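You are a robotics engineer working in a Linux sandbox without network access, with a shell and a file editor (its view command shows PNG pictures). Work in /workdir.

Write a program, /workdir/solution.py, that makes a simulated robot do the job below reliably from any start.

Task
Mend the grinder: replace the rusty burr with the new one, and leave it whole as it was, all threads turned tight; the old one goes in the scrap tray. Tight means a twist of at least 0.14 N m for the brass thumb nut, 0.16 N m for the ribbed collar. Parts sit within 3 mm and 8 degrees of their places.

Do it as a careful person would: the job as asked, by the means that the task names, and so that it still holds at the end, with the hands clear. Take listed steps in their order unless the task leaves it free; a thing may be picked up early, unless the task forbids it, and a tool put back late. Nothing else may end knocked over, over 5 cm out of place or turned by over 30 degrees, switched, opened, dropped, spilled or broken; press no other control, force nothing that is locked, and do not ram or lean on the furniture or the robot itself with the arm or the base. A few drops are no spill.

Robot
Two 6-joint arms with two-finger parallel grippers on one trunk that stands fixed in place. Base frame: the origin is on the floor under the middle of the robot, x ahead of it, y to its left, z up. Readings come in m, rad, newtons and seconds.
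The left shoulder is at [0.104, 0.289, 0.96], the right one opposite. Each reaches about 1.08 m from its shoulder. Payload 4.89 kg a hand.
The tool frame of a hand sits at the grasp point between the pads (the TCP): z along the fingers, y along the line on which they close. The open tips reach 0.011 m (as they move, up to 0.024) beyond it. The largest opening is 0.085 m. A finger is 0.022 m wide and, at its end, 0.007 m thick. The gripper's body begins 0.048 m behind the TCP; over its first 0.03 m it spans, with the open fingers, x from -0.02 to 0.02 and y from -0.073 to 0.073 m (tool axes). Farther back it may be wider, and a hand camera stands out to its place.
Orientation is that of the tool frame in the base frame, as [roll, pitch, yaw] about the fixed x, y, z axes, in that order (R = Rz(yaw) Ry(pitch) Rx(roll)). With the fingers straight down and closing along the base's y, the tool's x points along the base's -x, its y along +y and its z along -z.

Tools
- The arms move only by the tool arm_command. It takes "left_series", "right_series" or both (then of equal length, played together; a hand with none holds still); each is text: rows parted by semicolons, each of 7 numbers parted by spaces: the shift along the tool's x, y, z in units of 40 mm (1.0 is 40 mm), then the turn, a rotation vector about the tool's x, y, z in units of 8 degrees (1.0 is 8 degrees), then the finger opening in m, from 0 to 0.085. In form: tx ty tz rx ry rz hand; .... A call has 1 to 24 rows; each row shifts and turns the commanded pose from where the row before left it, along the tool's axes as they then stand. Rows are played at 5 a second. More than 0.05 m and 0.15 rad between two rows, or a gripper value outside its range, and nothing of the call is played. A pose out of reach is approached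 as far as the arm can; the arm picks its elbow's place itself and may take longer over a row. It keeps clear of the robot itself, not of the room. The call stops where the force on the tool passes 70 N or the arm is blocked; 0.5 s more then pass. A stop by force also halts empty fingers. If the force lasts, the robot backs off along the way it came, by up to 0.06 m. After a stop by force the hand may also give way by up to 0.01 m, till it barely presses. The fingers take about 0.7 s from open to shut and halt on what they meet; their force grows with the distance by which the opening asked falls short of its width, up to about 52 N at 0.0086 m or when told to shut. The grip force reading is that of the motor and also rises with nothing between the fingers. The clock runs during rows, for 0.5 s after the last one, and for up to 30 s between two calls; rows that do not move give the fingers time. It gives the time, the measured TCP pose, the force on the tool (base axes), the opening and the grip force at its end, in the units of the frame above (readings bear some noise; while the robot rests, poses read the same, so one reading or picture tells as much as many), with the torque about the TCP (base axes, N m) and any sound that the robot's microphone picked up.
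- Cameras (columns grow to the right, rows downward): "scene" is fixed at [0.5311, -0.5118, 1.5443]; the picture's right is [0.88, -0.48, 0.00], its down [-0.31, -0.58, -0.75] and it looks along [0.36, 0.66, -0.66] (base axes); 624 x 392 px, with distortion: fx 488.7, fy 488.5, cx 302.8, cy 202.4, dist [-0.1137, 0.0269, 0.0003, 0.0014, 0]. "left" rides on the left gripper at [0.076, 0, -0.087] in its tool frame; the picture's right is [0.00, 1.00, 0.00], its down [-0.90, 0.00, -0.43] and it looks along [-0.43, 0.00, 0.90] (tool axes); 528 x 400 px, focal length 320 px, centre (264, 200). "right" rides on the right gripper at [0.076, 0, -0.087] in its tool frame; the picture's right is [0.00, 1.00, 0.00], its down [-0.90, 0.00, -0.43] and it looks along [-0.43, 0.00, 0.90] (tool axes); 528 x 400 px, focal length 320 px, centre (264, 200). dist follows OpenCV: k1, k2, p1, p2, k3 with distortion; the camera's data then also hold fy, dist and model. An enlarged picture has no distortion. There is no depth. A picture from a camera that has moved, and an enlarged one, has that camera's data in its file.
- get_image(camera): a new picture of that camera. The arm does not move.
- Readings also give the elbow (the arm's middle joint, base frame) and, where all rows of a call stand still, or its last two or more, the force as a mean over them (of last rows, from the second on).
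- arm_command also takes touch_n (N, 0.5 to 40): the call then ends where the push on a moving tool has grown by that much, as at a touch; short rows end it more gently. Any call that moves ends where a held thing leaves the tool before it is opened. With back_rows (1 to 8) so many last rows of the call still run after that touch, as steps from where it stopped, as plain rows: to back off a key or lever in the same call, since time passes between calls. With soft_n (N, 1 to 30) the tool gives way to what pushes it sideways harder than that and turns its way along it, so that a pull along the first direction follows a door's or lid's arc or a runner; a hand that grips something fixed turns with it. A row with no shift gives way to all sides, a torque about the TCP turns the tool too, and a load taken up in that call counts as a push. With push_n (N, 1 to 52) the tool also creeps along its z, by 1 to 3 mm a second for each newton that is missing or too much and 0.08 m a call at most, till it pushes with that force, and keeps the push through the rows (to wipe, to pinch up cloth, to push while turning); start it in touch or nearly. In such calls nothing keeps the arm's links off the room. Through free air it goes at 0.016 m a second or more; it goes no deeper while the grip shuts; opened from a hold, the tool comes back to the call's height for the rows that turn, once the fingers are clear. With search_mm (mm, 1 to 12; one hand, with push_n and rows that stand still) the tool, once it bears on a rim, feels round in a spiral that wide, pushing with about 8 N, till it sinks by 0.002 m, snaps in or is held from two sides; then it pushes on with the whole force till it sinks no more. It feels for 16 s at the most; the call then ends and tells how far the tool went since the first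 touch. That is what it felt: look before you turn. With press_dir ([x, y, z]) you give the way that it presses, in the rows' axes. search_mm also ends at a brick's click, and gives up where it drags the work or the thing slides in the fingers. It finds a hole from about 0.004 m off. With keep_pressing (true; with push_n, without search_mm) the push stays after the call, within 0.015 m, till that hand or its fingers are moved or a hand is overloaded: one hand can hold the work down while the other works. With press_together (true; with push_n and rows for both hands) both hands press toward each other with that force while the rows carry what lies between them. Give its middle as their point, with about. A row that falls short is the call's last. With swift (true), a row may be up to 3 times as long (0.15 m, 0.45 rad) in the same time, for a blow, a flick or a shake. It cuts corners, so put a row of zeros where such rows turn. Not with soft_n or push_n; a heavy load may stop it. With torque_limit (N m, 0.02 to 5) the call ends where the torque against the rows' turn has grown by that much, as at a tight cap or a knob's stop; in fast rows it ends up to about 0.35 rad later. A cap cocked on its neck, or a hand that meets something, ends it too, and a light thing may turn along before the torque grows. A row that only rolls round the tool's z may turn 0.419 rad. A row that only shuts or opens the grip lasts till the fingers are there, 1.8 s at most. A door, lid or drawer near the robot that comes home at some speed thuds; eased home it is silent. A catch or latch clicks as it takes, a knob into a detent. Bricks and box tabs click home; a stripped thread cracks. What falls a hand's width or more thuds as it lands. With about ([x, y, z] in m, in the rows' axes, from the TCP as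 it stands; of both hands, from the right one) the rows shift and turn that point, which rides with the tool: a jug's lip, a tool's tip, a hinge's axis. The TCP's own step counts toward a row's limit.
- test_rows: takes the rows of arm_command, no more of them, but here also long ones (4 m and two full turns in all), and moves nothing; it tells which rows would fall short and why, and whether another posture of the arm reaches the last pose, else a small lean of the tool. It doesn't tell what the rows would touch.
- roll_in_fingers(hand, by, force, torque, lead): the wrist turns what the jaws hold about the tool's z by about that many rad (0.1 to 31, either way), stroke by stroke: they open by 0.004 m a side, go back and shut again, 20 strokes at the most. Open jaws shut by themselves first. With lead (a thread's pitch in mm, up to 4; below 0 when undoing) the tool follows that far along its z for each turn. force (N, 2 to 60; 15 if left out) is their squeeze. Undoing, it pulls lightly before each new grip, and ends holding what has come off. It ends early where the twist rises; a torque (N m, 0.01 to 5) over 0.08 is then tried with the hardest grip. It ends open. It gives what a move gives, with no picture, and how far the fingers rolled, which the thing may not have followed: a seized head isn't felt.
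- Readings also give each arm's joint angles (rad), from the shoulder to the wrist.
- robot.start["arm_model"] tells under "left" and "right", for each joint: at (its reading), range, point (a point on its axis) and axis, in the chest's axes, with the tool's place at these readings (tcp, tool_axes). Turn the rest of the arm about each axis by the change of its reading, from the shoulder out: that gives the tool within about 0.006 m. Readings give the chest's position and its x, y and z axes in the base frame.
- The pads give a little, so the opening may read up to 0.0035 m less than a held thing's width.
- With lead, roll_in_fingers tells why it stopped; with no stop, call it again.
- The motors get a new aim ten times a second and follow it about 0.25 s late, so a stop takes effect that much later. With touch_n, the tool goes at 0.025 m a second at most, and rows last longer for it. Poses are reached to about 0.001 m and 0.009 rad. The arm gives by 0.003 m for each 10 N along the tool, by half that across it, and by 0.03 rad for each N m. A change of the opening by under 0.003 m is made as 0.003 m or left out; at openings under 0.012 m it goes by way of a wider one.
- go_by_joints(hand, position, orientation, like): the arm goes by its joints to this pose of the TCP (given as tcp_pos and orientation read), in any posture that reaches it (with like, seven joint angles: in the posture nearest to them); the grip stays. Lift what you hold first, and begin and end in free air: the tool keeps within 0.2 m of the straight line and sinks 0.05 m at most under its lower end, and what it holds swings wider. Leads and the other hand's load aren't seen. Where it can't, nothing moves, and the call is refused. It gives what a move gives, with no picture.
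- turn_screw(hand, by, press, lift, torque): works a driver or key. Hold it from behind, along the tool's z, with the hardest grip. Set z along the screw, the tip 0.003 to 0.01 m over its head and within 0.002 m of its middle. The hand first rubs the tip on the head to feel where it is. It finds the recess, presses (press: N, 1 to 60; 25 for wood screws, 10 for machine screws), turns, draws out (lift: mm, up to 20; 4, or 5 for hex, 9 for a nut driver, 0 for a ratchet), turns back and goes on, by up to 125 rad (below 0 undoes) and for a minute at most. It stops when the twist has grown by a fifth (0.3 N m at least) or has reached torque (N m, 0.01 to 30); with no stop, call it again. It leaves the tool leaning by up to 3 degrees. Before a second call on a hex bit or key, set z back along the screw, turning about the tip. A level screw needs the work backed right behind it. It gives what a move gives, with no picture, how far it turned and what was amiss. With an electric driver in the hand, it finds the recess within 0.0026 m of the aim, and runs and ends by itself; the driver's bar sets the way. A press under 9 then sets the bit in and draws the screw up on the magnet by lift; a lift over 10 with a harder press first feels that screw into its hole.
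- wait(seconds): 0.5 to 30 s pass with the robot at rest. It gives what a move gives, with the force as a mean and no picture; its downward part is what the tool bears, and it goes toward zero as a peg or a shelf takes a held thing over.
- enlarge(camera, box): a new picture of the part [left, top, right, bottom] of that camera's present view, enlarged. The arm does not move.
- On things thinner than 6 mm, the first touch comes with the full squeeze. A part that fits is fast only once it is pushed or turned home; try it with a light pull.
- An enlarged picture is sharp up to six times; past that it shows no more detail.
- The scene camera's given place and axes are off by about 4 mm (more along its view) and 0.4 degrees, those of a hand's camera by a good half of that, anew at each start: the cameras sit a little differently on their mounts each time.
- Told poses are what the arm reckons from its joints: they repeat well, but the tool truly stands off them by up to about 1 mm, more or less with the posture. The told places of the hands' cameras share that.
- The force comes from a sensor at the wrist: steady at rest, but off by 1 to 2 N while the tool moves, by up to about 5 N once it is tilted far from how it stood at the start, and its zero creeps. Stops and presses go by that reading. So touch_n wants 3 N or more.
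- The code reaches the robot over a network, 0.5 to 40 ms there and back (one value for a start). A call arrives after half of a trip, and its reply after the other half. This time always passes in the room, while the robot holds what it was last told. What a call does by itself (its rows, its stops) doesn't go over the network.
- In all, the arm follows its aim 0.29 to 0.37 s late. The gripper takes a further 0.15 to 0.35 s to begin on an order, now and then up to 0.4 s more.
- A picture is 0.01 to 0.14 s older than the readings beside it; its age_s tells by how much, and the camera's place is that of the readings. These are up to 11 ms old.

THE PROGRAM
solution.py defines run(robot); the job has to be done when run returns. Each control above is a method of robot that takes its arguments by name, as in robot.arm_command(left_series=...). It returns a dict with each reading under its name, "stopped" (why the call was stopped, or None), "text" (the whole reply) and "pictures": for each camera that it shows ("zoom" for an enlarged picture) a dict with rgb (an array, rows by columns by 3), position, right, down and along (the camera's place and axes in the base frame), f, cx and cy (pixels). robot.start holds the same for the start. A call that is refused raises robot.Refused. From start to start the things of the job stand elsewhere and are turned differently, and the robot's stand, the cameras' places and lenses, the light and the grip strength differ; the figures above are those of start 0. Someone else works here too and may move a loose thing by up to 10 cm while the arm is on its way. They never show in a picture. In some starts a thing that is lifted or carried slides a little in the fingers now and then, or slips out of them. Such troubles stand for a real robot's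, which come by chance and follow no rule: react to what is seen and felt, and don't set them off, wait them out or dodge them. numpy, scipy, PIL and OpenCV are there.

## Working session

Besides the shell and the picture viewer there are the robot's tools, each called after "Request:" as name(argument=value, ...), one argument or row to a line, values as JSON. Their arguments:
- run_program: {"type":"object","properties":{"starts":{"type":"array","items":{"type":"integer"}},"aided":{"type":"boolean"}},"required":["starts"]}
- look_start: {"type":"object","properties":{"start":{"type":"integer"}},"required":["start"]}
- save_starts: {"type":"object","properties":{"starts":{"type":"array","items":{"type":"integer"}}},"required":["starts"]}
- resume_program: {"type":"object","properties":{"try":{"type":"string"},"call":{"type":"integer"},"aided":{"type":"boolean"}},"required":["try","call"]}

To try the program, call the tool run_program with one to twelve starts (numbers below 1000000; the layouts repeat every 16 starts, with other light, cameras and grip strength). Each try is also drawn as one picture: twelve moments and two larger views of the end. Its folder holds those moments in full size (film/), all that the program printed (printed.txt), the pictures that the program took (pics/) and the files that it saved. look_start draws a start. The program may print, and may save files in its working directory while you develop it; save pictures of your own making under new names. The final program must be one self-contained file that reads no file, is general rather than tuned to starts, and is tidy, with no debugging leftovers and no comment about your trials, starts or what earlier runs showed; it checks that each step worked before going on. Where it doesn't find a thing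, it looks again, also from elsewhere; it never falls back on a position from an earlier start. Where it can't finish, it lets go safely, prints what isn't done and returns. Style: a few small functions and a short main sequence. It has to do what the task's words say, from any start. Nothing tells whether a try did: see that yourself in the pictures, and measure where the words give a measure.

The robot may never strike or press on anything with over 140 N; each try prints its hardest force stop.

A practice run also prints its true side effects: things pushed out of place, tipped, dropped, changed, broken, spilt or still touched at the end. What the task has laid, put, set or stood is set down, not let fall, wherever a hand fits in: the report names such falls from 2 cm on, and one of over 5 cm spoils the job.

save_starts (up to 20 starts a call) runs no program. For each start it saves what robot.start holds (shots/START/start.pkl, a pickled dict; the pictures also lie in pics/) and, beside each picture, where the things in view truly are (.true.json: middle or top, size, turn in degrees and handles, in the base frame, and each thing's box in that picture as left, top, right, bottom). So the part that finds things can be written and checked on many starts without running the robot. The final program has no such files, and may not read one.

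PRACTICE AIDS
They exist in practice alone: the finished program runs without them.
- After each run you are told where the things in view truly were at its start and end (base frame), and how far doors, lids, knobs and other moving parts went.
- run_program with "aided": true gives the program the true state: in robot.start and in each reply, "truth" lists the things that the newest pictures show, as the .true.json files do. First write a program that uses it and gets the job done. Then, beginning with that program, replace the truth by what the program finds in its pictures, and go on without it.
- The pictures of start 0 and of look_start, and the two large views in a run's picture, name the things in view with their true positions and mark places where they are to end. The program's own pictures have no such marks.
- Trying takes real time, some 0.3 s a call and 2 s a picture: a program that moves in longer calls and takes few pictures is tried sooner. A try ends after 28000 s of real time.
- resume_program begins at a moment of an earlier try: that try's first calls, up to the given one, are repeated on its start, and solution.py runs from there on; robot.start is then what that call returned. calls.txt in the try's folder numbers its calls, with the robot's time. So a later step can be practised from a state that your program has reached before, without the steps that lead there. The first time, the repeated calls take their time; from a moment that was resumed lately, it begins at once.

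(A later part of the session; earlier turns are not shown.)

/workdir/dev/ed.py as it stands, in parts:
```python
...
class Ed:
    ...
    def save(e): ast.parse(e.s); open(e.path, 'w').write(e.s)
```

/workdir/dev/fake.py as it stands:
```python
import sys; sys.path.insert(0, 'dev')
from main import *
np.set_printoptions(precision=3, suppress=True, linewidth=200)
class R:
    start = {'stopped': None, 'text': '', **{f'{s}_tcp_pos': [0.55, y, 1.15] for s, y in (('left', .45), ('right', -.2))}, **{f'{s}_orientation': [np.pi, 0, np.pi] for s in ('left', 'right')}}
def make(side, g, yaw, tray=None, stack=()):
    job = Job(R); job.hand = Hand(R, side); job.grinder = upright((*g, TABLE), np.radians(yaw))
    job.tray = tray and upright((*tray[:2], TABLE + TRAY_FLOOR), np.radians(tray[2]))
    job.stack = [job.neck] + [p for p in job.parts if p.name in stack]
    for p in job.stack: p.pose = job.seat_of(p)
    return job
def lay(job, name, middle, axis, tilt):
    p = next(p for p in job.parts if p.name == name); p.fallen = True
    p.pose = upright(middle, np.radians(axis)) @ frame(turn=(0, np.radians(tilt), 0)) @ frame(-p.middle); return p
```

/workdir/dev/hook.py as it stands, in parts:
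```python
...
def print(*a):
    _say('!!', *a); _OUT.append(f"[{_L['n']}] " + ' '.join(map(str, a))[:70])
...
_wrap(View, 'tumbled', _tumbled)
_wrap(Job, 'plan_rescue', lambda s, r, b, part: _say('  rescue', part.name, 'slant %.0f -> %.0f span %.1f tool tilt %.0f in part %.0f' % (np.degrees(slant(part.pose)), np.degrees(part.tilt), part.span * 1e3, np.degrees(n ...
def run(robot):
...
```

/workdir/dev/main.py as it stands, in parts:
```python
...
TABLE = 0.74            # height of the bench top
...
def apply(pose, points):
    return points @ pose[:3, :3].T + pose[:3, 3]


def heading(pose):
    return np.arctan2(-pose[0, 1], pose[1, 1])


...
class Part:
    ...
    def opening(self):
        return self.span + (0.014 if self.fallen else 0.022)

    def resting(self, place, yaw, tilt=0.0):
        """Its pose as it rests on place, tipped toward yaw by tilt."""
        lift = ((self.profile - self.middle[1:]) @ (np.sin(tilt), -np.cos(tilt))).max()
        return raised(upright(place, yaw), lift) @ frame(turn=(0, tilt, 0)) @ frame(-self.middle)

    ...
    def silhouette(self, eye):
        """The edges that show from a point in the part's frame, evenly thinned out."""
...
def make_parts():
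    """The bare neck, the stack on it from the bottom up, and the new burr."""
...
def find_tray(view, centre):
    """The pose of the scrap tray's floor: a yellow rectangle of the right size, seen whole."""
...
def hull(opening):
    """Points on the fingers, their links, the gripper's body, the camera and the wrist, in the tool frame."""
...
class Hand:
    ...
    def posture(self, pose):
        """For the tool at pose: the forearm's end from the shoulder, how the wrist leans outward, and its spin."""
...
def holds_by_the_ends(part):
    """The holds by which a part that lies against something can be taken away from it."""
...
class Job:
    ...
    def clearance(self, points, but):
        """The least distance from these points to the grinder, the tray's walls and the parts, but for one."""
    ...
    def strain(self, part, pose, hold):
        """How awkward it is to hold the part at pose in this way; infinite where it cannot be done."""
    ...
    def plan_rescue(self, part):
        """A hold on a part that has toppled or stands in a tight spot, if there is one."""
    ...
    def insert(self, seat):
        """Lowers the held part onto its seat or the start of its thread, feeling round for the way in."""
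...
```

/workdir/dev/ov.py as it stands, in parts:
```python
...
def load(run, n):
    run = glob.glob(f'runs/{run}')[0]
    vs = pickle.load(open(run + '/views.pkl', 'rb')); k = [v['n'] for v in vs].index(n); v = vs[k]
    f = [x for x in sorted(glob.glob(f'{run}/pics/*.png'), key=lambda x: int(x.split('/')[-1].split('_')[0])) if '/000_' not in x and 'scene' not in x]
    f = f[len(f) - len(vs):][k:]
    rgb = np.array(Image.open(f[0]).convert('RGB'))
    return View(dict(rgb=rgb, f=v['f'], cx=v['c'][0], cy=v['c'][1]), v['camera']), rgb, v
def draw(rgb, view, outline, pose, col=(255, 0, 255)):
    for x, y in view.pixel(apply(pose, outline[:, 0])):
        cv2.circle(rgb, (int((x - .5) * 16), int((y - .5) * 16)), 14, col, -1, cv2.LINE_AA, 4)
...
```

Request:
run_program(
  starts=[0,1,2,3,4,5,6,7],
  aided=true,
)

```text
start 0: the program ran to its end; ended at 819 s after 322 calls; force stops 0; side effects: cg worn was dropped, not set down; picture: runs/043_start0/film.png
truly, at the start (base frame, m): coffee grinder middle [0.891, 0.194, 0.808], turned -70.0 degrees; new burr middle [0.739, -0.005, 0.755], turned -120.0 degrees; bean hopper middle [0.896, 0.196, 0.899], turned -70.0 degrees; hopper lid middle [0.896, 0.196, 0.941], turned -70.0 degrees; ribbed collar middle [0.896, 0.196, 0.857], turned -70.0 degrees; scrap top [0.878, -0.025, 0.744], turned -46.0 degrees
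truly, at the end (base frame, m): coffee grinder middle [0.891, 0.194, 0.808], turned -70.0 degrees; new burr middle [0.739, -0.005, 0.755], turned -120.0 degrees; ring burr middle [0.745, -0.094, 0.752], turned -103.0 degrees; bean hopper middle [0.756, 0.107, 0.775], turned -35.0 degrees; hopper lid middle [0.736, 0.246, 0.754], turned -70.0 degrees; brass thumb nut middle [0.816, 0.306, 0.747], turned -138.0 degrees; ribbed collar middle [0.766, 0.466, 0.758], turned -35.0 degrees; rusty burr middle [0.79, 0.105, 0.751], turned 111.0 degrees; scrap top [0.878, -0.025, 0.744], turned -46.0 degrees
truly, parts that move: spares box lid flap turns from 90 (shut) to 0 (open) degrees: 0 at the start, 0 to 0 on the way, 0 at the end; spares box left lid wing turns from 90 (shut) to 0 (open) degrees: 0 at the start, 0 to 0 on the way, 0 at the end; spares box lid turns from 90 (shut) to 0 (open) degrees: 0 at the start, 0 to 0 on the way, 0 at the end; spares box right lid wing turns from 90 (shut) to 0 (open) degrees: 0 at the start, 0 to 0 on the way, 0 at the end
2 drops 2 slips [313] a pose is out of reach | [315] a pose is out of reach | [317] a pose is out of reach | [319] a pose is out of reach | [321] Stopped: a pose is out of reach. Not done: scrap the rusty burr, fit t

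start 1: the program ran to its end; ended at 604 s after 236 calls; force stops 0; side effects: none; picture: runs/043_start1/film.png
truly, at the start (base frame, m): coffee grinder middle [0.848, 0.271, 0.808], turned -83.0 degrees; new burr middle [0.803, 0.032, 0.755], turned 155.0 degrees; bean hopper middle [0.853, 0.271, 0.899], turned -83.0 degrees; hopper lid middle [0.853, 0.271, 0.941], turned -83.0 degrees; ribbed collar middle [0.853, 0.271, 0.857], turned -83.0 degrees; scrap top [0.913, 0.081, 0.744], turned -109.0 degrees; yellow plug middle [0.836, 0.565, 0.746], turned -90.0 degrees; yellow plug middle [0.836, 0.605, 0.746], turned -90.0 degrees
truly, at the end (base frame, m): coffee grinder middle [0.848, 0.271, 0.808], turned -83.0 degrees; new burr middle [0.847, 0.12, 0.752], turned 151.0 degrees; ring burr middle [0.713, 0.032, 0.752], turned -83.0 degrees; bean hopper middle [0.713, 0.281, 0.775], turned -84.0 degrees; hopper lid middle [0.733, 0.152, 0.754], turned -15.0 degrees; brass thumb nut middle [0.844, 0.501, 0.747], turned -92.0 degrees; ribbed collar middle [0.753, 0.521, 0.758], turned -54.0 degrees; rusty burr middle [0.911, 0.083, 0.759], turned -109.0 degrees; scrap top [0.913, 0.081, 0.744], turned -109.0 degrees
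truly, parts that move: spares box lid flap turns from 90 (shut) to 0 (open) degrees: 0 at the start, 0 to 0 on the way, 0 at the end; spares box lid turns from 90 (shut) to 0 (open) degrees: 0 at the start, 0 to 0 on the way, 0 at the end; spares box left lid wing turns from 90 (shut) to 0 (open) degrees: 0 at the start, 0 to 0 on the way, 0 at the end; spares box right lid wing turns from 90 (shut) to 0 (open) degrees: 0 at the start, 0 to 0 on the way, 0 at the end
2 drops 3 slips  @ r)[2]))
                                                                                                                                                                                                                                             ~~~~~~~~~~^~~
ValueError: matmul: Input operand 1 does not have enough dimensions (has 0, gufunc core with signature (n?,k),(k,m?)->(n?,m?) requires 1)

start 2: the program ran to its end; ended at 1121 s after 407 calls; force stops 0; side effects: none; picture: runs/043_start2/film.png
truly, at the start (base frame, m): coffee grinder middle [0.798, 0.004, 0.808], turned -94.0 degrees; new burr middle [0.957, -0.079, 0.755], turned 21.0 degrees; bean hopper middle [0.803, 0.004, 0.899], turned -94.0 degrees; hopper lid middle [0.803, 0.004, 0.941], turned -94.0 degrees; ribbed collar middle [0.803, 0.004, 0.857], turned -94.0 degrees; scrap top [0.94, -0.2, 0.744], turned -90.0 degrees; yellow carton middle [0.765, -0.345, 0.749], turned -86.0 degrees; green tape roll middle [0.847, -0.345, 0.749], turned -90.0 degrees; spares box left lid wing middle [0.78, -0.557, 0.741], turned to 0.0 degrees (shut 90.0, open 0.0)
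truly, at the end (base frame, m): coffee grinder middle [0.798, 0.004, 0.808], turned -94.0 degrees; bean hopper middle [0.802, 0.004, 0.899], turned 57.0 degrees; hopper lid middle [0.803, 0.003, 0.941], turned -94.0 degrees; ribbed collar middle [0.803, 0.004, 0.858], turned -82.0 degrees; rusty burr middle [0.94, -0.201, 0.759], turned 137.0 degrees; scrap top [0.94, -0.2, 0.744], turned -90.0 degrees
truly, parts that move: spares box left lid wing turns from 90 (shut) to 0 (open) degrees: 0 at the start, 0 to 0 on the way, 0 at the end; spares box lid flap turns from 90 (shut) to 0 (open) degrees: 0 at the start, 0 to 0 on the way, 0 at the end; spares box lid turns from 90 (shut) to 0 (open) degrees: 0 at the start, 0 to 0 on the way, 0 at the end
4 drops 4 slips [405] The grinder is mended.

start 3: the program ran to its end; ended at 1330 s after 716 calls; force stops 0; side effects: none; picture: runs/043_start3/film.png
truly, at the start (base frame, m): coffee grinder middle [0.646, 0.035, 0.808], turned -115.0 degrees; new burr middle [0.785, 0.119, 0.755], turned 25.0 degrees; bean hopper middle [0.651, 0.032, 0.899], turned -115.0 degrees; hopper lid middle [0.651, 0.032, 0.941], turned -115.0 degrees; ribbed collar middle [0.651, 0.032, 0.857], turned -115.0 degrees; scrap top [0.79, -0.15, 0.744], turned -90.0 degrees
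truly, at the end (base frame, m): 
truly, parts that move: spares box lid flap turns from 90 (shut) to 0 (open) degrees: 0 at the start, 0 to 0 on the way, 0 at the end; spares box left lid wing turns from 90 (shut) to 0 (open) degrees: 0 at the start, 0 to 0 on the way, 0 at the end; spares box lid turns from 90 (shut) to 0 (open) degrees: 0 at the start, 0 to 0 on the way, 0 at the end; spares box right lid wing turns from 90 (shut) to 0 (open) degrees: 0 at the start, 0 to 0 on the way, 0 at the end
4 drops 4 slips [122] the fingers met something on their way to the hopper | [136] the fingers met something on their way to the hopper | [161] the fingers met something on their way to the hopper | ... | [696] the fingers met something on their way to the thumb nut | [714] Stopped: giving up on the thumb nut. Not done: take off the thumb nut,

start 4: the program ran to its end; ended at 1130 s after 416 calls; force stops 0; side effects: none; picture: runs/043_start4/film.png
truly, at the start (base frame, m): coffee grinder middle [0.876, 0.076, 0.808], turned -107.0 degrees; new burr middle [0.721, -0.055, 0.755], turned -44.0 degrees; bean hopper middle [0.881, 0.075, 0.899], turned -107.0 degrees; hopper lid middle [0.881, 0.075, 0.941], turned -107.0 degrees; ribbed collar middle [0.881, 0.075, 0.857], turned -107.0 degrees; scrap top [0.841, -0.179, 0.744], turned -156.0 degrees
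truly, at the end (base frame, m): coffee grinder middle [0.876, 0.076, 0.808], turned -107.0 degrees; bean hopper middle [0.881, 0.075, 0.899], turned 59.0 degrees; hopper lid middle [0.881, 0.075, 0.941], turned -131.0 degrees; ribbed collar middle [0.881, 0.075, 0.858], turned -105.0 degrees; rusty burr middle [0.84, -0.177, 0.759], turned -111.0 degrees; scrap top [0.841, -0.179, 0.744], turned -156.0 degrees
truly, parts that move: spares box lid flap turns from 90 (shut) to 0 (open) degrees: 0 at the start, 0 to 0 on the way, 0 at the end; spares box lid turns from 90 (shut) to 0 (open) degrees: 0 at the start, 0 to 0 on the way, 0 at the end; spares box right lid wing turns from 90 (shut) to 0 (open) degrees: 0 at the start, 0 to 0 on the way, 0 at the end
4 drops 4 slips [414] The grinder is mended.

start 5: the program ran to its end; ended at 636 s after 522 calls; force stops 0; side effects: none; picture: runs/043_start5/film.png
truly, at the start (base frame, m): coffee grinder middle [0.813, 0.127, 0.808], turned -120.0 degrees; new burr middle [0.894, -0.015, 0.755], turned 9.0 degrees; bean hopper middle [0.817, 0.124, 0.899], turned -120.0 degrees; hopper lid middle [0.817, 0.124, 0.941], turned -120.0 degrees; ribbed collar middle [0.817, 0.124, 0.857], turned -120.0 degrees; scrap top [0.808, -0.121, 0.744], turned 104.0 degrees
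truly, at the end (base frame, m): coffee grinder middle [0.813, 0.127, 0.808], turned -120.0 degrees; new burr middle [0.894, -0.015, 0.755], turned 9.0 degrees; ring burr middle [0.817, 0.124, 0.847], turned -120.0 degrees; bean hopper middle [0.675, 0.283, 0.775], turned -155.0 degrees; hopper lid middle [0.727, 0.015, 0.754], turned -51.0 degrees; brass thumb nut middle [0.817, 0.124, 0.872], turned -120.0 degrees; ribbed collar middle [0.817, 0.124, 0.857], turned -120.0 degrees; scrap top [0.808, -0.121, 0.744], turned 104.0 degrees
truly, parts that move: spares box lid flap turns from 90 (shut) to 0 (open) degrees: 0 at the start, 0 to 0 on the way, 0 at the end
1 drops 1 slips [214] the hopper is nowhere to be seen | [362] the hopper is nowhere to be seen | [519] the hopper is nowhere to be seen | [521] Stopped: giving up on the hopper. Not done: take off the hopper, take

start 6: the program ran to its end; ended at 1206 s after 479 calls; force stops 0; side effects: none; picture: runs/043_start6/film.png
truly, at the start (base frame, m): coffee grinder middle [0.725, 0.242, 0.808], turned -137.0 degrees; new burr middle [0.581, 0.049, 0.755], turned 144.0 degrees; bean hopper middle [0.728, 0.238, 0.899], turned -137.0 degrees; hopper lid middle [0.728, 0.238, 0.941], turned -137.0 degrees; ribbed collar middle [0.728, 0.238, 0.857], turned -137.0 degrees; scrap top [0.79, 0.0, 0.744], turned -90.0 degrees; yellow plug middle [0.736, 0.565, 0.746], turned -90.0 degrees; yellow carton middle [0.615, -0.145, 0.749], turned -86.0 degrees; yellow plug middle [0.736, 0.605, 0.746], turned -90.0 degrees; purple plug middle [0.736, 0.64, 0.746], turned -90.0 degrees
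truly, at the end (base frame, m): coffee grinder middle [0.725, 0.242, 0.808], turned -137.0 degrees; bean hopper middle [0.727, 0.238, 0.899], turned -138.0 degrees; hopper lid middle [0.727, 0.239, 0.941], turned 98.0 degrees; ribbed collar middle [0.728, 0.238, 0.858], turned 16.0 degrees; rusty burr middle [0.788, 0.001, 0.759], turned -134.0 degrees; scrap top [0.79, 0.0, 0.744], turned -90.0 degrees
truly, parts that move: spares box lid flap turns from 90 (shut) to 0 (open) degrees: 0 at the start, 0 to 0 on the way, 0 at the end; spares box left lid wing turns from 90 (shut) to 0 (open) degrees: 0 at the start, 0 to 0 on the way, 0 at the end; spares box lid turns from 90 (shut) to 0 (open) degrees: 0 at the start, 0 to 0 on the way, 0 at the end; spares box right lid wing turns from 90 (shut) to 0 (open) degrees: 0 at the start, 0 to 0 on the way, 0 at the end
3 drops 3 slips [154] something is in the way of the lid | [163] something is in the way of the lid | [172] something is in the way of the lid | [181] something is in the way of the lid | [477] The grinder is mended.

start 7: the program ran to its end; ended at 924 s after 605 calls; force stops 0; side effects: none; picture: runs/043_start7/film.png
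truly, at the start (base frame, m): coffee grinder middle [0.823, 0.256, 0.808], turned -112.0 degrees; new burr middle [0.63, -0.073, 0.755], turned 139.0 degrees; bean hopper middle [0.828, 0.254, 0.899], turned -112.0 degrees; hopper lid middle [0.828, 0.254, 0.941], turned -112.0 degrees; ribbed collar middle [0.828, 0.254, 0.857], turned -112.0 degrees; scrap top [0.722, -0.004, 0.744], turned -92.0 degrees; yellow carton middle [0.665, -0.145, 0.749], turned -86.0 degrees; scrap tray middle [0.722, -0.004, 0.751], turned -92.0 degrees
truly, at the end (base frame, m): coffee grinder middle [0.823, 0.256, 0.808], turned -112.0 degrees; new burr middle [0.63, -0.073, 0.755], turned 139.0 degrees; ring burr middle [0.844, 0.56, 0.762], turned -157.0 degrees; bean hopper middle [0.678, 0.314, 0.775], turned -147.0 degrees; hopper lid middle [0.678, 0.174, 0.754], turned -78.0 degrees; brass thumb nut middle [0.828, 0.254, 0.872], turned -112.0 degrees; ribbed collar middle [0.848, 0.093, 0.758], turned -43.0 degrees; rusty burr middle [0.828, 0.254, 0.85], turned -112.0 degrees; scrap top [0.722, -0.004, 0.744], turned -92.0 degrees
truly, parts that move: spares box lid flap turns from 90 (shut) to 0 (open) degrees: 0 at the start, 0 to 0 on the way, 0 at the end; spares box left lid wing turns from 90 (shut) to 0 (open) degrees: 0 at the start, 0 to 0 on the way, 0 at the end; spares box lid turns from 90 (shut) to 0 (open) degrees: 0 at the start, 0 to 0 on the way, 0 at the end; spares box right lid wing turns from 90 (shut) to 0 (open) degrees: 0 at the start, 0 to 0 on the way, 0 at the end; spares box left back ear turns from 90 (shut) to 0 (open) degrees: 0 at the start, 0 to 0 on the way, 0 at the end
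1 drops 1 slips [262] the ring burr is nowhere to be seen | [432] the ring burr is nowhere to be seen | [602] the ring burr is nowhere to be seen | [604] Stopped: giving up on the ring burr. Not done: take off the ring burr,
```

```bash
cd /workdir; sed -i "s/_wrap(Job, 'plan_rescue', lambda s, r, b, part: _say(/_wrap(Job, 'plan_rescue', lambda s, r, b, part: _say('  no rescue', part.name) if r is None else _say(/" dev/hook.py; grep -A60 "INJECTED DROP rusty" runs/043_start0/log.txt | cut -c1-210 | head -64
```

```text
[152 540s] INJECTED DROP rusty burr [0.8739, 0.14, 0.9659]
[152 540s] !! the rusty burr slipped out of the fingers
[152 540s] RECOVER holding None [0.8739, 0.14, 0.9659] ff 41.9
[156 545s]     no rusty burr [876.59 139.23 770.  ] share 0.02
[158 547s]     no rusty burr [876.59 139.23 770.  ] share 0.07
[161 552s]     searching 0 rusty burr None
[162 552s]     no rusty burr [739.25  -4.17 770.  ] share 1.00
[172 556s]     no rusty burr [823.25 177.43 868.  ] share 0.42
[184 576s]     tumbled 0.1 rusty burr [1108.62   63.37  759.52] tilt 57 axis -32 share 0.53
[186 581s]     not tumbled rusty burr [1119.3    56.81  767.75]
[188 583s]     not tumbled rusty burr [1119.3    56.81  767.75]
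[202 616s]     searching 1 rusty burr None
[233 676s]     searching 2 rusty burr None
[234 676s]     no rusty burr [738.45  -4.17 770.  ] share 1.00
[270 738s]     searching 3 rusty burr ([0.79, 0.105, 0.751], [0.734, 0.769], 'tilt', 101, 'yaw', 111.0)
[277 740s]     no rusty burr [863.25 223.83 865.33] share 0.42
[293 761s]     tumbled 0.1 rusty burr [1114.03   72.05  759.2 ] tilt 60 axis -31 share 0.58
[295 766s]     not tumbled rusty burr [1125.21   65.44  766.72]
[297 768s]     not tumbled rusty burr [1125.21   65.44  766.72]
[305 786s]     tumbled 0.1 rusty burr [1074.4   -52.59  759.28] tilt 59 axis -9 share 0.59
[308 799s] calibrate right True [-1.53 -2.44 -0.98]
[308 799s] HAND right
[310 803s]     not tumbled rusty burr [1087.12  -54.62  766.97]
[312 805s]     not tumbled rusty burr [1087.12  -54.62  766.97]
[313 807s]   REACH , approached as far as the arm can: row 3 (row 3: joint 3 at its end (1 is at the shoulder); short by 0.03 m and 0.0 rad)
right joints allow a turn ab
[313 807s] !! a pose is out of reach
[313 807s] RECOVER holding None [1.0695, -0.0699, 1.0297] ff 0.0
[315 809s]   REACH , approached as far as the arm can: row 1 (row 1: joint 3 at its end (1 is at the shoulder); short by 0.024 m and 0.0 rad)
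right joints allow a turn a
[315 809s] !! a pose is out of reach
[317 811s]   REACH , approached as far as the arm can: row 1 (row 1: joint 3 at its end (1 is at the shoulder); short by 0.024 m and 0.0 rad)
right joints allow a turn a
[317 811s] !! a pose is out of reach
[319 812s]   REACH , approached as far as the arm can: row 1 (row 1: joint 3 at its end (1 is at the shoulder); short by 0.024 m and 0.0 rad)
right joints allow a turn a
[319 812s] !! a pose is out of reach
[321 814s]   REACH , approached as far as the arm can: row 1 (row 1: joint 3 at its end (1 is at the shoulder); short by 0.024 m and 0.0 rad)
right joints allow a turn a
[321 814s] !! Stopped: a pose is out of reach. Not done: scrap the rusty burr, fit the new burr, fit the thumb nut, fit the ring burr, fit the collar, fit the hopper, fit the lid, check the scrap tray
[322 818s] end; cpu 118
```

```bash
cd /workdir; grep -A30 "INJECTED DROP new" runs/043_start1/log.txt | cut -c1-210 | head -24; echo; grep -A22 "INJECTED DROP" runs/043_start5/log.txt | cut -c1-210; echo;  grep -A14 "INJECTED DROP" runs/043_start7/log.txt | cut -c1-210
```

```text
[185 554s] INJECTED DROP new burr [0.8029, 0.0318, 0.8981]
[185 554s] !! the new burr slipped out of the fingers
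[185 554s] RECOVER holding None [0.8029, 0.0318, 0.8981] ff 33.1
[189 558s]     no new burr [802.5   31.96 770.  ] share 0.04
[191 560s]     no new burr [802.5   31.96 770.  ] share 0.08
[195 565s]     searching 0 new burr ([0.816, 0.074, 0.755], [0.74, 0.77], 'tilt', 0, 'yaw', 157.0)
[196 565s]     sighted new burr [816.98  75.77 769.83] share 1.00
[198 565s]     no new burr [916.25  84.74 770.  ] share 0.95
[201 570s] located new burr [815.77  73.6  771.64] sl 0.3 share 0.78 vs expected [13.26 41.64  1.64] err [-0.23 -0.4   1.64] yaw 157.9 true 157.0 tilt 0  G -82.8
[204 576s]   took new burr tilt 0 op 0.0168 ff 40.4
[205 577s]   STOP stopped in row 4 (left hand): the held thing left the tool; the commanded pose is now the measured one
[205 577s] !! the new burr slipped out of the fingers
[205 577s] RECOVER holding None [0.8171, 0.073, 0.8927] ff 31.4
[209 581s]     no new burr [816.51  73.32 770.  ] share 0.09
[211 583s]     no new burr [816.51  73.32 770.  ] share 0.04
[215 588s]     searching 0 new burr ([0.847, 0.12, 0.752], [0.73, 0.773], 'tilt', 101, 'yaw', 151.0)
[216 588s]     no new burr [831.45 495.14 770.  ] share 0.49
[218 588s]     no new burr [915.45  84.74 770.  ] share 0.96
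[221 590s]     no new burr [780.25 263.94 866.5 ] share 0.41
[230 594s]     tumbled 0.1 new burr [848.17 121.61 751.75] tilt 98 axis 76 share 0.62
[233 600s]     tumbled 0.015 new burr [847.03 119.38 751.97] tilt 103 axis 74 share 0.67
[233 600s] located new burr [851.09 133.41 748.57] sl 103.1 share 0.67 vs expected [ 34.58  60.1  -21.43] err [ 0.03 -0.62 -0.03] yaw 74.0 true 151.0 tilt 101  G -82.8
Traceback (most recent call last):
  File "solution.py", line 1290, in run

[53 69s] INJECTED DROP hopper [0.7837, 0.2, 0.9984]
[53 69s] !! the hopper slipped out of the fingers
[53 69s] RECOVER holding None [0.7837, 0.2, 0.9984] ff 30.9
[57 72s]     no hopper [773.21 161.4  810.  ] share 0.12
[59 74s]     no hopper [773.21 161.4  810.  ] share 0.09
[62 78s]     searching 0 hopper ([0.675, 0.283, 0.775], [0.74, 0.81], 'tilt', 180, 'yaw', -155.0)
[99 121s]     searching 1 hopper ([0.675, 0.283, 0.775], [0.74, 0.81], 'tilt', 180, 'yaw', -155.0)
[128 153s]     tumbled 0.1 hopper [673.42 281.83 775.65] tilt 179 axis 1 share 0.60
[131 158s]     not tumbled hopper [673.97 281.84 740.65]
[133 160s]     not tumbled hopper [673.97 281.84 740.65]
[140 173s]     searching 2 hopper ([0.675, 0.283, 0.775], [0.74, 0.81], 'tilt', 180, 'yaw', -155.0)
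[173 218s]     searching 3 hopper ([0.675, 0.283, 0.775], [0.74, 0.81], 'tilt', 180, 'yaw', -155.0)
[175 218s]     no hopper [666.7  298.54 810.  ] share 0.43
[198 238s]     tumbled 0.1 hopper [672.65 282.74 777.88] tilt 176 axis -128 share 0.49
[201 243s]     not tumbled hopper [671.12 280.78 742.97]
[203 246s]     not tumbled hopper [671.12 280.78 742.97]
[214 265s] !! the hopper is nowhere to be seen
[214 265s] RECOVER holding None [0.836, 0.3045, 1.1382] ff 0.0
[218 270s]     no hopper [773.21 161.4  810.  ] share 0.14
[220 272s]     no hopper [773.21 161.4  810.  ] share 0.08
[222 274s]     searching 0 hopper ([0.675, 0.283, 0.775], [0.74, 0.81], 'tilt', 180, 'yaw', -155.0)
[259 318s]     searching 1 hopper ([0.675, 0.283, 0.775], [0.74, 0.81], 'tilt', 180, 'yaw', -155.0)
[294 361s]     searching 2 hopper ([0.675, 0.283, 0.775], [0.74, 0.81], 'tilt', 180, 'yaw', -155.0)

[97 243s] INJECTED DROP ring burr [0.8035, 0.3067, 0.9531]
[97 243s] !! the ring burr slipped out of the fingers
[97 243s] RECOVER holding None [0.8035, 0.3067, 0.9531] ff 38.5
[101 249s]     no ring burr [805.5 306.6 765. ] share 0.20
[104 255s]     searching 0 ring burr ([0.844, 0.56, 0.762], [0.739, 0.785], 'tilt', 100, 'yaw', -157.0)
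[110 257s]     no ring burr [814.06 247.29 860.07] share 0.45
[111 257s]     no ring burr [814.06 254.49 860.07] share 0.45
[115 259s]     no ring burr [810.86 247.29 863.  ] share 0.50
[116 259s]     no ring burr [811.66 254.49 863.  ] share 0.48
[141 303s]     searching 1 ring burr ([0.844, 0.56, 0.762], [0.739, 0.785], 'tilt', 100, 'yaw', -157.0)
[168 331s]     tumbled 0.1 ring burr [843.93 558.35 762.39] tilt 101 axis -66 share 0.55
[171 336s]     not tumbled ring burr [848.93 547.14 760.04]
[173 338s]     not tumbled ring burr [848.93 547.14 760.04]
[184 362s]     searching 2 ring burr ([0.844, 0.56, 0.762], [0.739, 0.785], 'tilt', 100, 'yaw', -157.0)
[192 364s]     no ring burr [818.06 230.49 860.07] share 0.48
```

```bash
cd /workdir; cat dev/ovt.py | head -30; python3 - <<'E'
import sys; sys.path.insert(0, 'dev')
from main import *
from ov import load, draw
from PIL import Image
parts = {p.name: p for p in make_parts()}; ims = []
for run, n in (('043_start5', 128), ('043_start5', 131), ('043_start5', 133), ('043_start7', 168), ('043_start7', 171), ('043_start7', 173), ('043_start0', 270), ('043_start1', 233), ('043_start1', 215)):
    view, rgb, v = load(run, n); rgb = rgb.copy()
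    if 'tumbled' in v:
        name, guess, spread, pose = v['tumbled']; p = parts[name]; pose = guess if pose is None else pose
        draw(rgb, view, p.silhouette(apply(inv(pose), view.camera[:3, 3]))[::2], pose)
    ims.append(cv2.resize(np.uint8(255 * (rgb / 255) ** 0.7), (462, 350), interpolation=cv2.INTER_AREA))
Image.fromarray(np.vstack([np.hstack(ims[k:k + 3]) for k in range(0, 9, 3)])).save('dev/o.png')
E
```

```text
"""overlay tumbled fits: python3 dev/ovt.py run call ..."""
import sys; sys.path.insert(0, 'dev')
from main import *
from ov import load, draw
from PIL import Image
parts = {p.name: p for p in make_parts()}; ims = []; run = None
for a in sys.argv[1:]:
    if '_' in a: run = a; continue
    view, rgb, v = load(run, int(a)); rgb = rgb.copy()
    if 'tumbled' in v and v['tumbled'][3] is not None:
        name, guess, spread, pose = v['tumbled']; draw(rgb, view, parts[name].silhouette(apply(inv(pose), view.camera[:3, 3])), pose)
    else:
        for name, guess, fit, share, ok in v.get('shows', [])[-1:]: draw(rgb, view, parts[name].outline, fit, (0, 255, 0) if ok else (255, 0, 0))
    rgb = cv2.resize(rgb, (480, 364), interpolation=cv2.INTER_AREA); cv2.putText(rgb, a, (5, 20), 0, 0.6, (255, 255, 0), 2); ims.append(rgb)
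n = min(3, len(ims))
while len(ims) % n: ims.append(0 * ims[0])
Image.fromarray(np.vstack([np.hstack(ims[k:k + n]) for k in range(0, len(ims), n)])).save('dev/o.png')
```

View /workdir/dev/o.png

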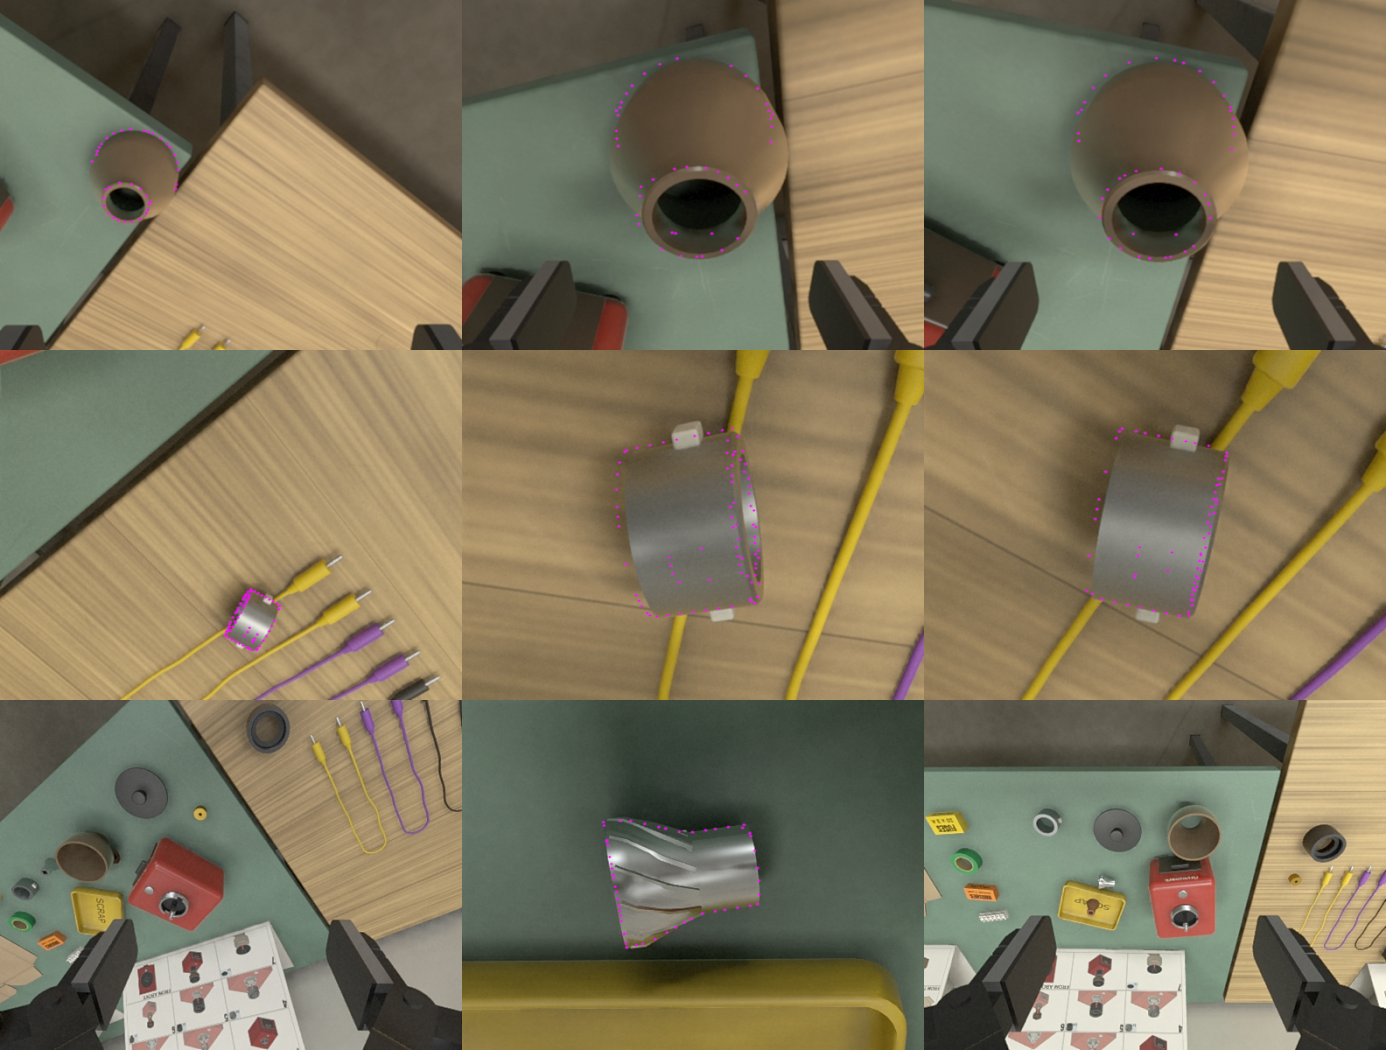

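```bash
cd /workdir; grep -E "INJECTED|!!|located|rescue|=====" runs/043_start3/log.txt | sed -E 's/vs expected \[[^]]*\]//; s/ +/ /g' | cut -c1-150 | sed -n '6,62p'
```

```text
[40 48s] ===== put_aside hopper
[46 56s] located hopper [650.88 32.63 934.3 ] sl 0.1 share 1.00 err [-0.12 0.63 0.3 ] yaw -115.4 true -115.0 tilt 0 SEATED G -115.4
[52 66s] INJECTED DROP hopper [0.6679, 0.0689, 0.9986]
[52 66s] !! the hopper slipped out of the fingers
[118 132s] located hopper [639.18 4.03 932.8 ] sl 31.1 share 0.41 err [-0.28 0.87 -0.18] yaw -47.1 true -114.0 tilt 31 G -115.4
[120 135s] rescue hopper slant 31 -> 0 span 5.0 tool tilt 31 in part 0 spin -0.09
[122 140s] !! the fingers met something on their way to the hopper
[127 146s] located lid [ 640.6 -147.42 748.93] sl 0.9 share 1.00 err [ -0.4 0.58 -19.07] yaw -115.5 true -115.0 tilt 0 G -115.6
[131 149s] located hopper [641.37 6.41 934.62] sl 27.3 share 0.44 err [-0.45 0.62 0.53] yaw -94.9 true -114.0 tilt 27 G -115.6
[134 154s] rescue hopper slant 27 -> 0 span 5.0 tool tilt 27 in part 0 spin -0.78
[136 159s] !! the fingers met something on their way to the hopper
[141 165s] located lid [ 640.59 -147.49 748.93] sl 0.9 share 1.00 err [ -0.41 0.51 -19.07] yaw -115.5 true -115.0 tilt 0 G -115.4
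[145 170s] located new burr [785.05 118.86 770.32] sl 0.1 share 1.00 err [ 0.05 -0.14 0.32] yaw 114.9 true 25.0 tilt 0 G -115.4
[156 179s] located hopper [639.18 3.71 933.08] sl 30.9 share 0.44 err [-0.26 0.46 0.05] yaw -115.3 true -113.0 tilt 31 G -115.4
[159 184s] rescue hopper slant 31 -> 0 span 5.0 tool tilt 31 in part 0 spin 0.64
[161 189s] !! the fingers met something on their way to the hopper
[166 195s] located lid [ 640.64 -147.49 748.96] sl 0.8 share 1.00 err [ -0.36 0.51 -19.04] yaw -115.5 true -115.0 tilt 0 G -115.6
[170 198s] located hopper [640.91 3.96 933.09] sl 30.7 share 0.34 err [0.34 0. 0. ] yaw -99.7 true -114.0 tilt 31 G -115.6
[173 203s] rescue hopper slant 31 -> 0 span 5.0 tool tilt 31 in part 0 spin 1.35
[187 226s] located hopper [601.32 183.11 810.43] sl 0.0 share 1.00 err [-0.68 0.11 0.43] yaw -30.7 true -46.0 tilt 0 G -115.6
[187 226s] ===== put_aside collar
[193 234s] located collar [650.54 32.68 877.34] sl 0.1 share 0.97 err [-0.46 0.68 1.34] yaw -115.6 true -115.0 tilt 0 SEATED G -115.6
[201 360s] INJECTED DROP collar [0.6504, 0.0325, 0.9666]
[201 360s] !! the collar slipped out of the fingers
[205 367s] located collar [650.33 32.85 881.76] sl 0.2 share 0.96 err [-0.67 0.85 0.76] yaw -115.6 true 33.0 tilt 0 G -115.6
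[222 406s] located collar [900.13 113.61 778.43] sl 0.1 share 0.80 err [-0.87 0.61 1.43] yaw -115.2 true 34.0 tilt 0 G -115.6
[222 406s] ===== put_aside ring burr
[228 415s] located ring burr [650.62 32.66 860.25] sl 0.3 share 0.80 err [-0.38 0.66 0.25] yaw 64.8 true -115.0 tilt 0 SEATED G -115.6
[235 428s] INJECTED DROP ring burr [0.6906, 0.0257, 0.9539]
[235 428s] !! the ring burr slipped out of the fingers
[287 485s] located ring burr [720.67 20.03 858.54] sl 1.9 share 0.48 err [ 1.08 -0.03 -0.96] yaw 62.7 true -115.0 tilt 180 G -115.6
[290 492s] !! the fingers did not close on the ring burr
[294 496s] located ring burr [719.74 18.43 858.36] sl 0.5 share 0.61 err [ 0.69 -0.47 -1.14] yaw 61.9 true -115.0 tilt 180 G -115.6
[308 517s] located ring burr [870.98 -8.45 763.29] sl 1.8 share 0.67 G -115.6
[308 517s] ===== put_aside thumb nut
[314 526s] located thumb nut [650.69 32.63 879.43] sl 0.2 share 0.94 SEATED G -115.6
[324 736s] INJECTED DROP thumb nut [0.6506, 0.07, 0.94]
[324 736s] !! the thumb nut slipped out of the fingers
[492 979s] located thumb nut [907.2 293.96 750.94] sl 88.2 share 0.72 G -115.6
[495 985s] rescue thumb nut slant 88 -> 17 span 20.5 tool tilt 36 in part 52 spin -1.34
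[499 996s] !! the fingers did not close on the thumb nut
[527 1025s] located thumb nut [909.99 399.26 750.5 ] sl 90.1 share 0.81 G -115.6
[530 1031s] rescue thumb nut slant 90 -> 18 span 20.5 tool tilt 8 in part 83 spin 1.16
[545 1059s] located thumb nut [721.07 350.6 740.04] sl 179.8 share 0.93 G -115.4
[549 1066s] rescue thumb nut slant 180 -> 108 span 21.0 tool tilt 22 in part 158 spin 0.11
[564 1098s] located thumb nut [742.8 171.57 750.44] sl 95.9 share 0.70 G -115.6
[568 1105s] rescue thumb nut slant 96 -> 24 span 20.5 tool tilt 36 in part 60 spin 1.54
[571 1114s] !! the fingers met something on their way to the thumb nut
[577 1122s] located new burr [785. 118.85 770.46] sl 0.1 share 1.00 G -115.6
[581 1126s] located hopper [601.52 183.13 810.44] sl 0.1 share 1.00 G -115.6
[585 1131s] located collar [899.84 113.3 778.36] sl 0.1 share 0.81 G -115.6
[589 1137s] located thumb nut [742.76 170.69 750.69] sl 89.2 share 0.94 G -115.6
[593 1143s] rescue thumb nut slant 89 -> 18 span 20.5 tool tilt 37 in part 52 spin 1.60
[596 1152s] !! the fingers met something on their way to the thumb nut
[602 1160s] located new burr [785. 118.83 770.33] sl 0.1 share 1.00 G -115.6
[606 1164s] located hopper [601.33 183.02 810.49] sl 0.1 share 1.00 G -115.6
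[610 1170s] located collar [900. 113.35 778.27] sl 0.2 share 0.80 G -115.6
```

```bash
cd /workdir; python3 - <<'E'
import sys; sys.path.insert(0, 'dev')
from fake import *
job = make('left', (0.853, 0.271), -83, (0.913, 0.081, -109))
P = {p.name: p for p in job.parts}
for n, xy in (('ring burr', (0.713, 0.032)), ('hopper', (0.713, 0.281)), ('lid', (0.733, 0.152)), ('thumb nut', (0.844, 0.501)), ('collar', (0.753, 0.521)), ('rusty burr', (0.911, 0.083))):
    P[n].pose = P[n].resting((*xy, TABLE), 0)
p = lay(job, 'new burr', (0.847, 0.1194, 0.752), 74, 103)
print(job.plan_rescue(p), p.span)
for hold, c in holds_by_the_ends(p)[8:13]:
    tool = p.pose @ hold
    print(job.strain(p, p.pose, hold), job.hand.posture(tool), apply(tool, hull(p.span))[:, 2].min(), job.clearance(apply(tool, hull(p.opening())), p))
E
python3 - <<'E'
import sys, pickle; sys.path.insert(0, '/workdir/dev')
import os; os.chdir('/workdir')
from main import *
from ov import load
vs = pickle.load(open('runs/043_start1/views.pkl', 'rb'))
for v in vs:
    if v['by'] in ('overlook', 'locate_tray') and v['n'] > 150:
        view, _, _ = load('043_start1', v['n']); t = find_tray(view, np.array([0.853, 0.271, 0.74]))
        print(v['n'], v['by'], None if t is None else (t[:3, 3].round(4), np.degrees(heading(t)).round(1)))
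E
```

```text
None 0.03
inf (array([ 0.771, -0.112,  0.064]), np.float64(-0.2127973762000326), np.float64(0.1763217173265674)) 0.7420313905944182 -0.0017548210909783465
inf (array([ 0.746, -0.105,  0.058]), np.float64(-0.12312938567638197), np.float64(0.16251621582463396)) 0.7429515215172737 -0.004181187838759544
inf (array([ 0.723, -0.099,  0.05 ]), np.float64(-0.032986441700806654), np.float64(0.1471420979616372)) 0.7439030155557353 -0.006365160811415742
inf (array([ 0.699, -0.093,  0.04 ]), np.float64(0.057665430878971524), np.float64(0.13017570372250384)) 0.7429515215172737 -0.008
inf (array([ 0.677, -0.087,  0.028]), np.float64(0.14884865010567083), np.float64(0.11161571904091054)) 0.7420313905944182 -0.008
158 locate_tray (array([0.9118, 0.0827, 0.744 ]), np.float64(70.7))
167 locate_tray (array([0.9122, 0.0824, 0.744 ]), np.float64(70.7))
195 overlook (array([0.9078, 0.0856, 0.744 ]), np.float64(70.7))
215 overlook (array([0.9077, 0.0854, 0.744 ]), np.float64(70.9))
220 overlook (array([0.9076, 0.0853, 0.744 ]), np.float64(71.1))
225 overlook (array([0.9074, 0.0852, 0.744 ]), np.float64(71.6))
236 overlook (array([0.908 , 0.0854, 0.744 ]), np.float64(70.8))
```

```bash
cd /workdir; sed -n '/^\[492 /,/^\[600 /p' runs/043_start3/log.txt | sed -E 's/vs expected \[[^]]*\]//; s/ +/ /g' | grep -v "located \(new\|hop\|col\)" | cut -c1-170; python3 dev/ovt.py 043_start3 492 527 545 564 589 294 308 170 565
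```

```text
[492 979s] tumbled 0.015 thumb nut [907.18 286.96 750.72] tilt 88 axis 90 share 0.72
[492 979s] located thumb nut [907.2 293.96 750.94] sl 88.2 share 0.72 G -115.6
[495 985s] rescue thumb nut slant 88 -> 17 span 20.5 tool tilt 36 in part 52 spin -1.34
[499 996s] !! the fingers did not close on the thumb nut
[499 996s] RECOVER holding None [0.9079, 0.2997, 0.7686] ff 39.2
[503 1002s] not tumbled thumb nut [907.2 293.96 750.94]
[505 1005s] not tumbled thumb nut [907.2 293.96 750.94]
[509 1012s] searching 0 thumb nut None
[522 1016s] no thumb nut [663.49 87.03 852. ] share 0.43
[524 1019s] tumbled 0.1 thumb nut [913.58 394.18 750.59] tilt 91 axis 123 share 0.71
[527 1025s] tumbled 0.015 thumb nut [913.81 393.4 750.51] tilt 90 axis 123 share 0.81
[527 1025s] located thumb nut [909.99 399.26 750.5 ] sl 90.1 share 0.81 G -115.6
[530 1031s] rescue thumb nut slant 90 -> 18 span 20.5 tool tilt 8 in part 83 spin 1.16
[534 1041s] took thumb nut tilt 8 op 0.0207 ff 49.6
[539 1051s] lower gap -0.2 F [2.1, 1.1, -0.1]
[545 1059s] tumbled 0.015 thumb nut [721.07 350.57 747.04] tilt 180 axis 82 share 0.93
[545 1059s] located thumb nut [721.07 350.6 740.04] sl 179.8 share 0.93 G -115.4
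[549 1066s] rescue thumb nut slant 180 -> 108 span 21.0 tool tilt 22 in part 158 spin 0.11
[553 1080s] took thumb nut tilt 22 op 0.0207 ff 49.8
[558 1090s] lower gap -1.2 F [-3.1, -0.3, -1.9]
[564 1098s] tumbled 0.015 thumb nut [745.18 178.11 751.17] tilt 96 axis -110 share 0.70
[564 1098s] located thumb nut [742.8 171.57 750.44] sl 95.9 share 0.70 G -115.6
[568 1105s] rescue thumb nut slant 96 -> 24 span 20.5 tool tilt 36 in part 60 spin 1.54
[571 1114s] !! the fingers met something on their way to the thumb nut
[571 1114s] RECOVER holding None [0.7409, 0.1656, 0.7863] ff 0.0
[589 1137s] tumbled 0.015 thumb nut [745.49 177.13 750.59] tilt 89 axis -113 share 0.94
[589 1137s] located thumb nut [742.76 170.69 750.69] sl 89.2 share 0.94 G -115.6
[593 1143s] rescue thumb nut slant 89 -> 18 span 20.5 tool tilt 37 in part 52 spin 1.60
[596 1152s] !! the fingers met something on their way to the thumb nut
[596 1152s] RECOVER holding None [0.7401, 0.1645, 0.7901] ff 0.1
[614 1174s] tumbled 0.015 thumb nut [745.09 177.1 750.56] tilt 91 axis -112 share 0.95
[614 1174s] located thumb nut [742.44 170.62 750.5 ] sl 90.5 share 0.95 G -115.6
[618 1180s] rescue thumb nut slant 91 -> 19 span 20.5 tool tilt 38 in part 52 spin 1.58
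[621 1189s] !! the fingers met something on their way to the thumb nut
[621 1189s] RECOVER holding None [0.7396, 0.1629, 0.7957] ff 0.1
[639 1213s] tumbled 0.015 thumb nut [745.17 177.28 750.54] tilt 90 axis -112 share 0.95
[639 1213s] located thumb nut [742.52 170.81 750.5 ] sl 90.4 share 0.95 G -115.4
[643 1219s] rescue thumb nut slant 90 -> 19 span 20.5 tool tilt 38 in part 52 spin 1.58
[646 1228s] !! the fingers met something on their way to the thumb nut
[646 1228s] RECOVER holding None [0.7397, 0.1642, 0.795] ff 0.0
[664 1251s] tumbled 0.015 thumb nut [745.24 177.29 750.57] tilt 91 axis -112 share 0.95
[664 1251s] located thumb nut [742.59 170.81 750.5 ] sl 90.6 share 0.95 G -115.6
[668 1257s] rescue thumb nut slant 91 -> 19 span 20.5 tool tilt 38 in part 52 spin 1.58
[671 1266s] !! the fingers met something on their way to the thumb nut
[671 1266s] RECOVER holding None [0.7403, 0.1624, 0.7968] ff 0.1
[689 1287s] tumbled 0.015 thumb nut [745.07 177. 750.55] tilt 90 axis -112 share 0.91
[689 1287s] located thumb nut [742.41 170.52 750.5 ] sl 90.4 share 0.91 G -115.6
[693 1293s] rescue thumb nut slant 90 -> 19 span 20.5 tool tilt 38 in part 52 spin 1.58
[696 1302s] !! the fingers met something on their way to the thumb nut
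[696 1302s] RECOVER holding None [0.7397, 0.1633, 0.7947] ff 0.0
[714 1326s] tumbled 0.015 thumb nut [745.1 176.73 750.5 ] tilt 90 axis -112 share 0.91
[714 1326s] located thumb nut [742.43 170.26 750.5 ] sl 90.0 share 0.91 G -115.4
[714 1326s] !! Stopped: giving up on the thumb nut. Not done: take off the thumb nut, scrap the rusty burr, fit the new burr, fit the thumb nut, fit the ring burr, fit th
[716 1330s] end; cpu 185Traceback (most recent call last):
  File "/workdir/dev/ovt.py", line 9, in <module>
    view, rgb, v = load(run, int(a)); rgb = rgb.copy()
                   ~~~~^^^^^^^^^^^^^
  File "/workdir/dev/ov.py", line 8, in load
    vs = pickle.load(open(run + '/views.pkl', 'rb')); k = [v['n'] for v in vs].index(n); v = vs[k]
                                                          ~~~~~~~~~~~~~~~~~~~~~~~~~~^^^
ValueError: 565 is not in list
```

View /workdir/dev/o.png

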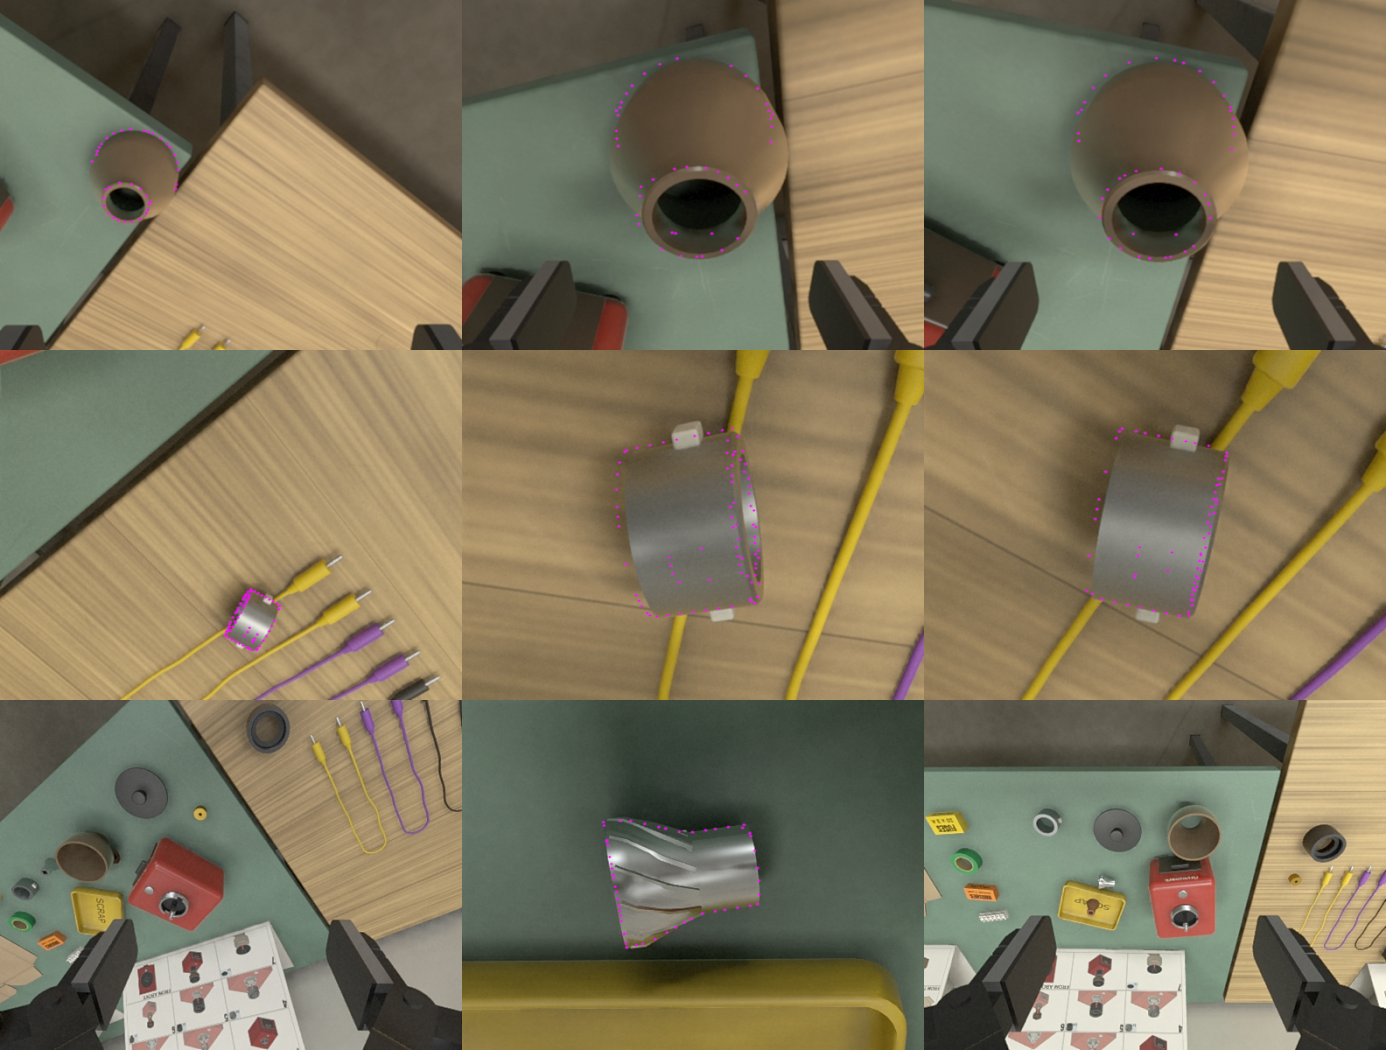

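```bash
cd /workdir; cat > solution.py <<'E'
import numpy as np
from PIL import Image
def run(robot):
    s = robot.start
    print(s['text'][:900])
    Image.fromarray(robot.enlarge(camera='scene', box=[100, 60, 420, 300])['pictures']['zoom']['rgb']).save('z.png')
E
```

```text
(no output)
```

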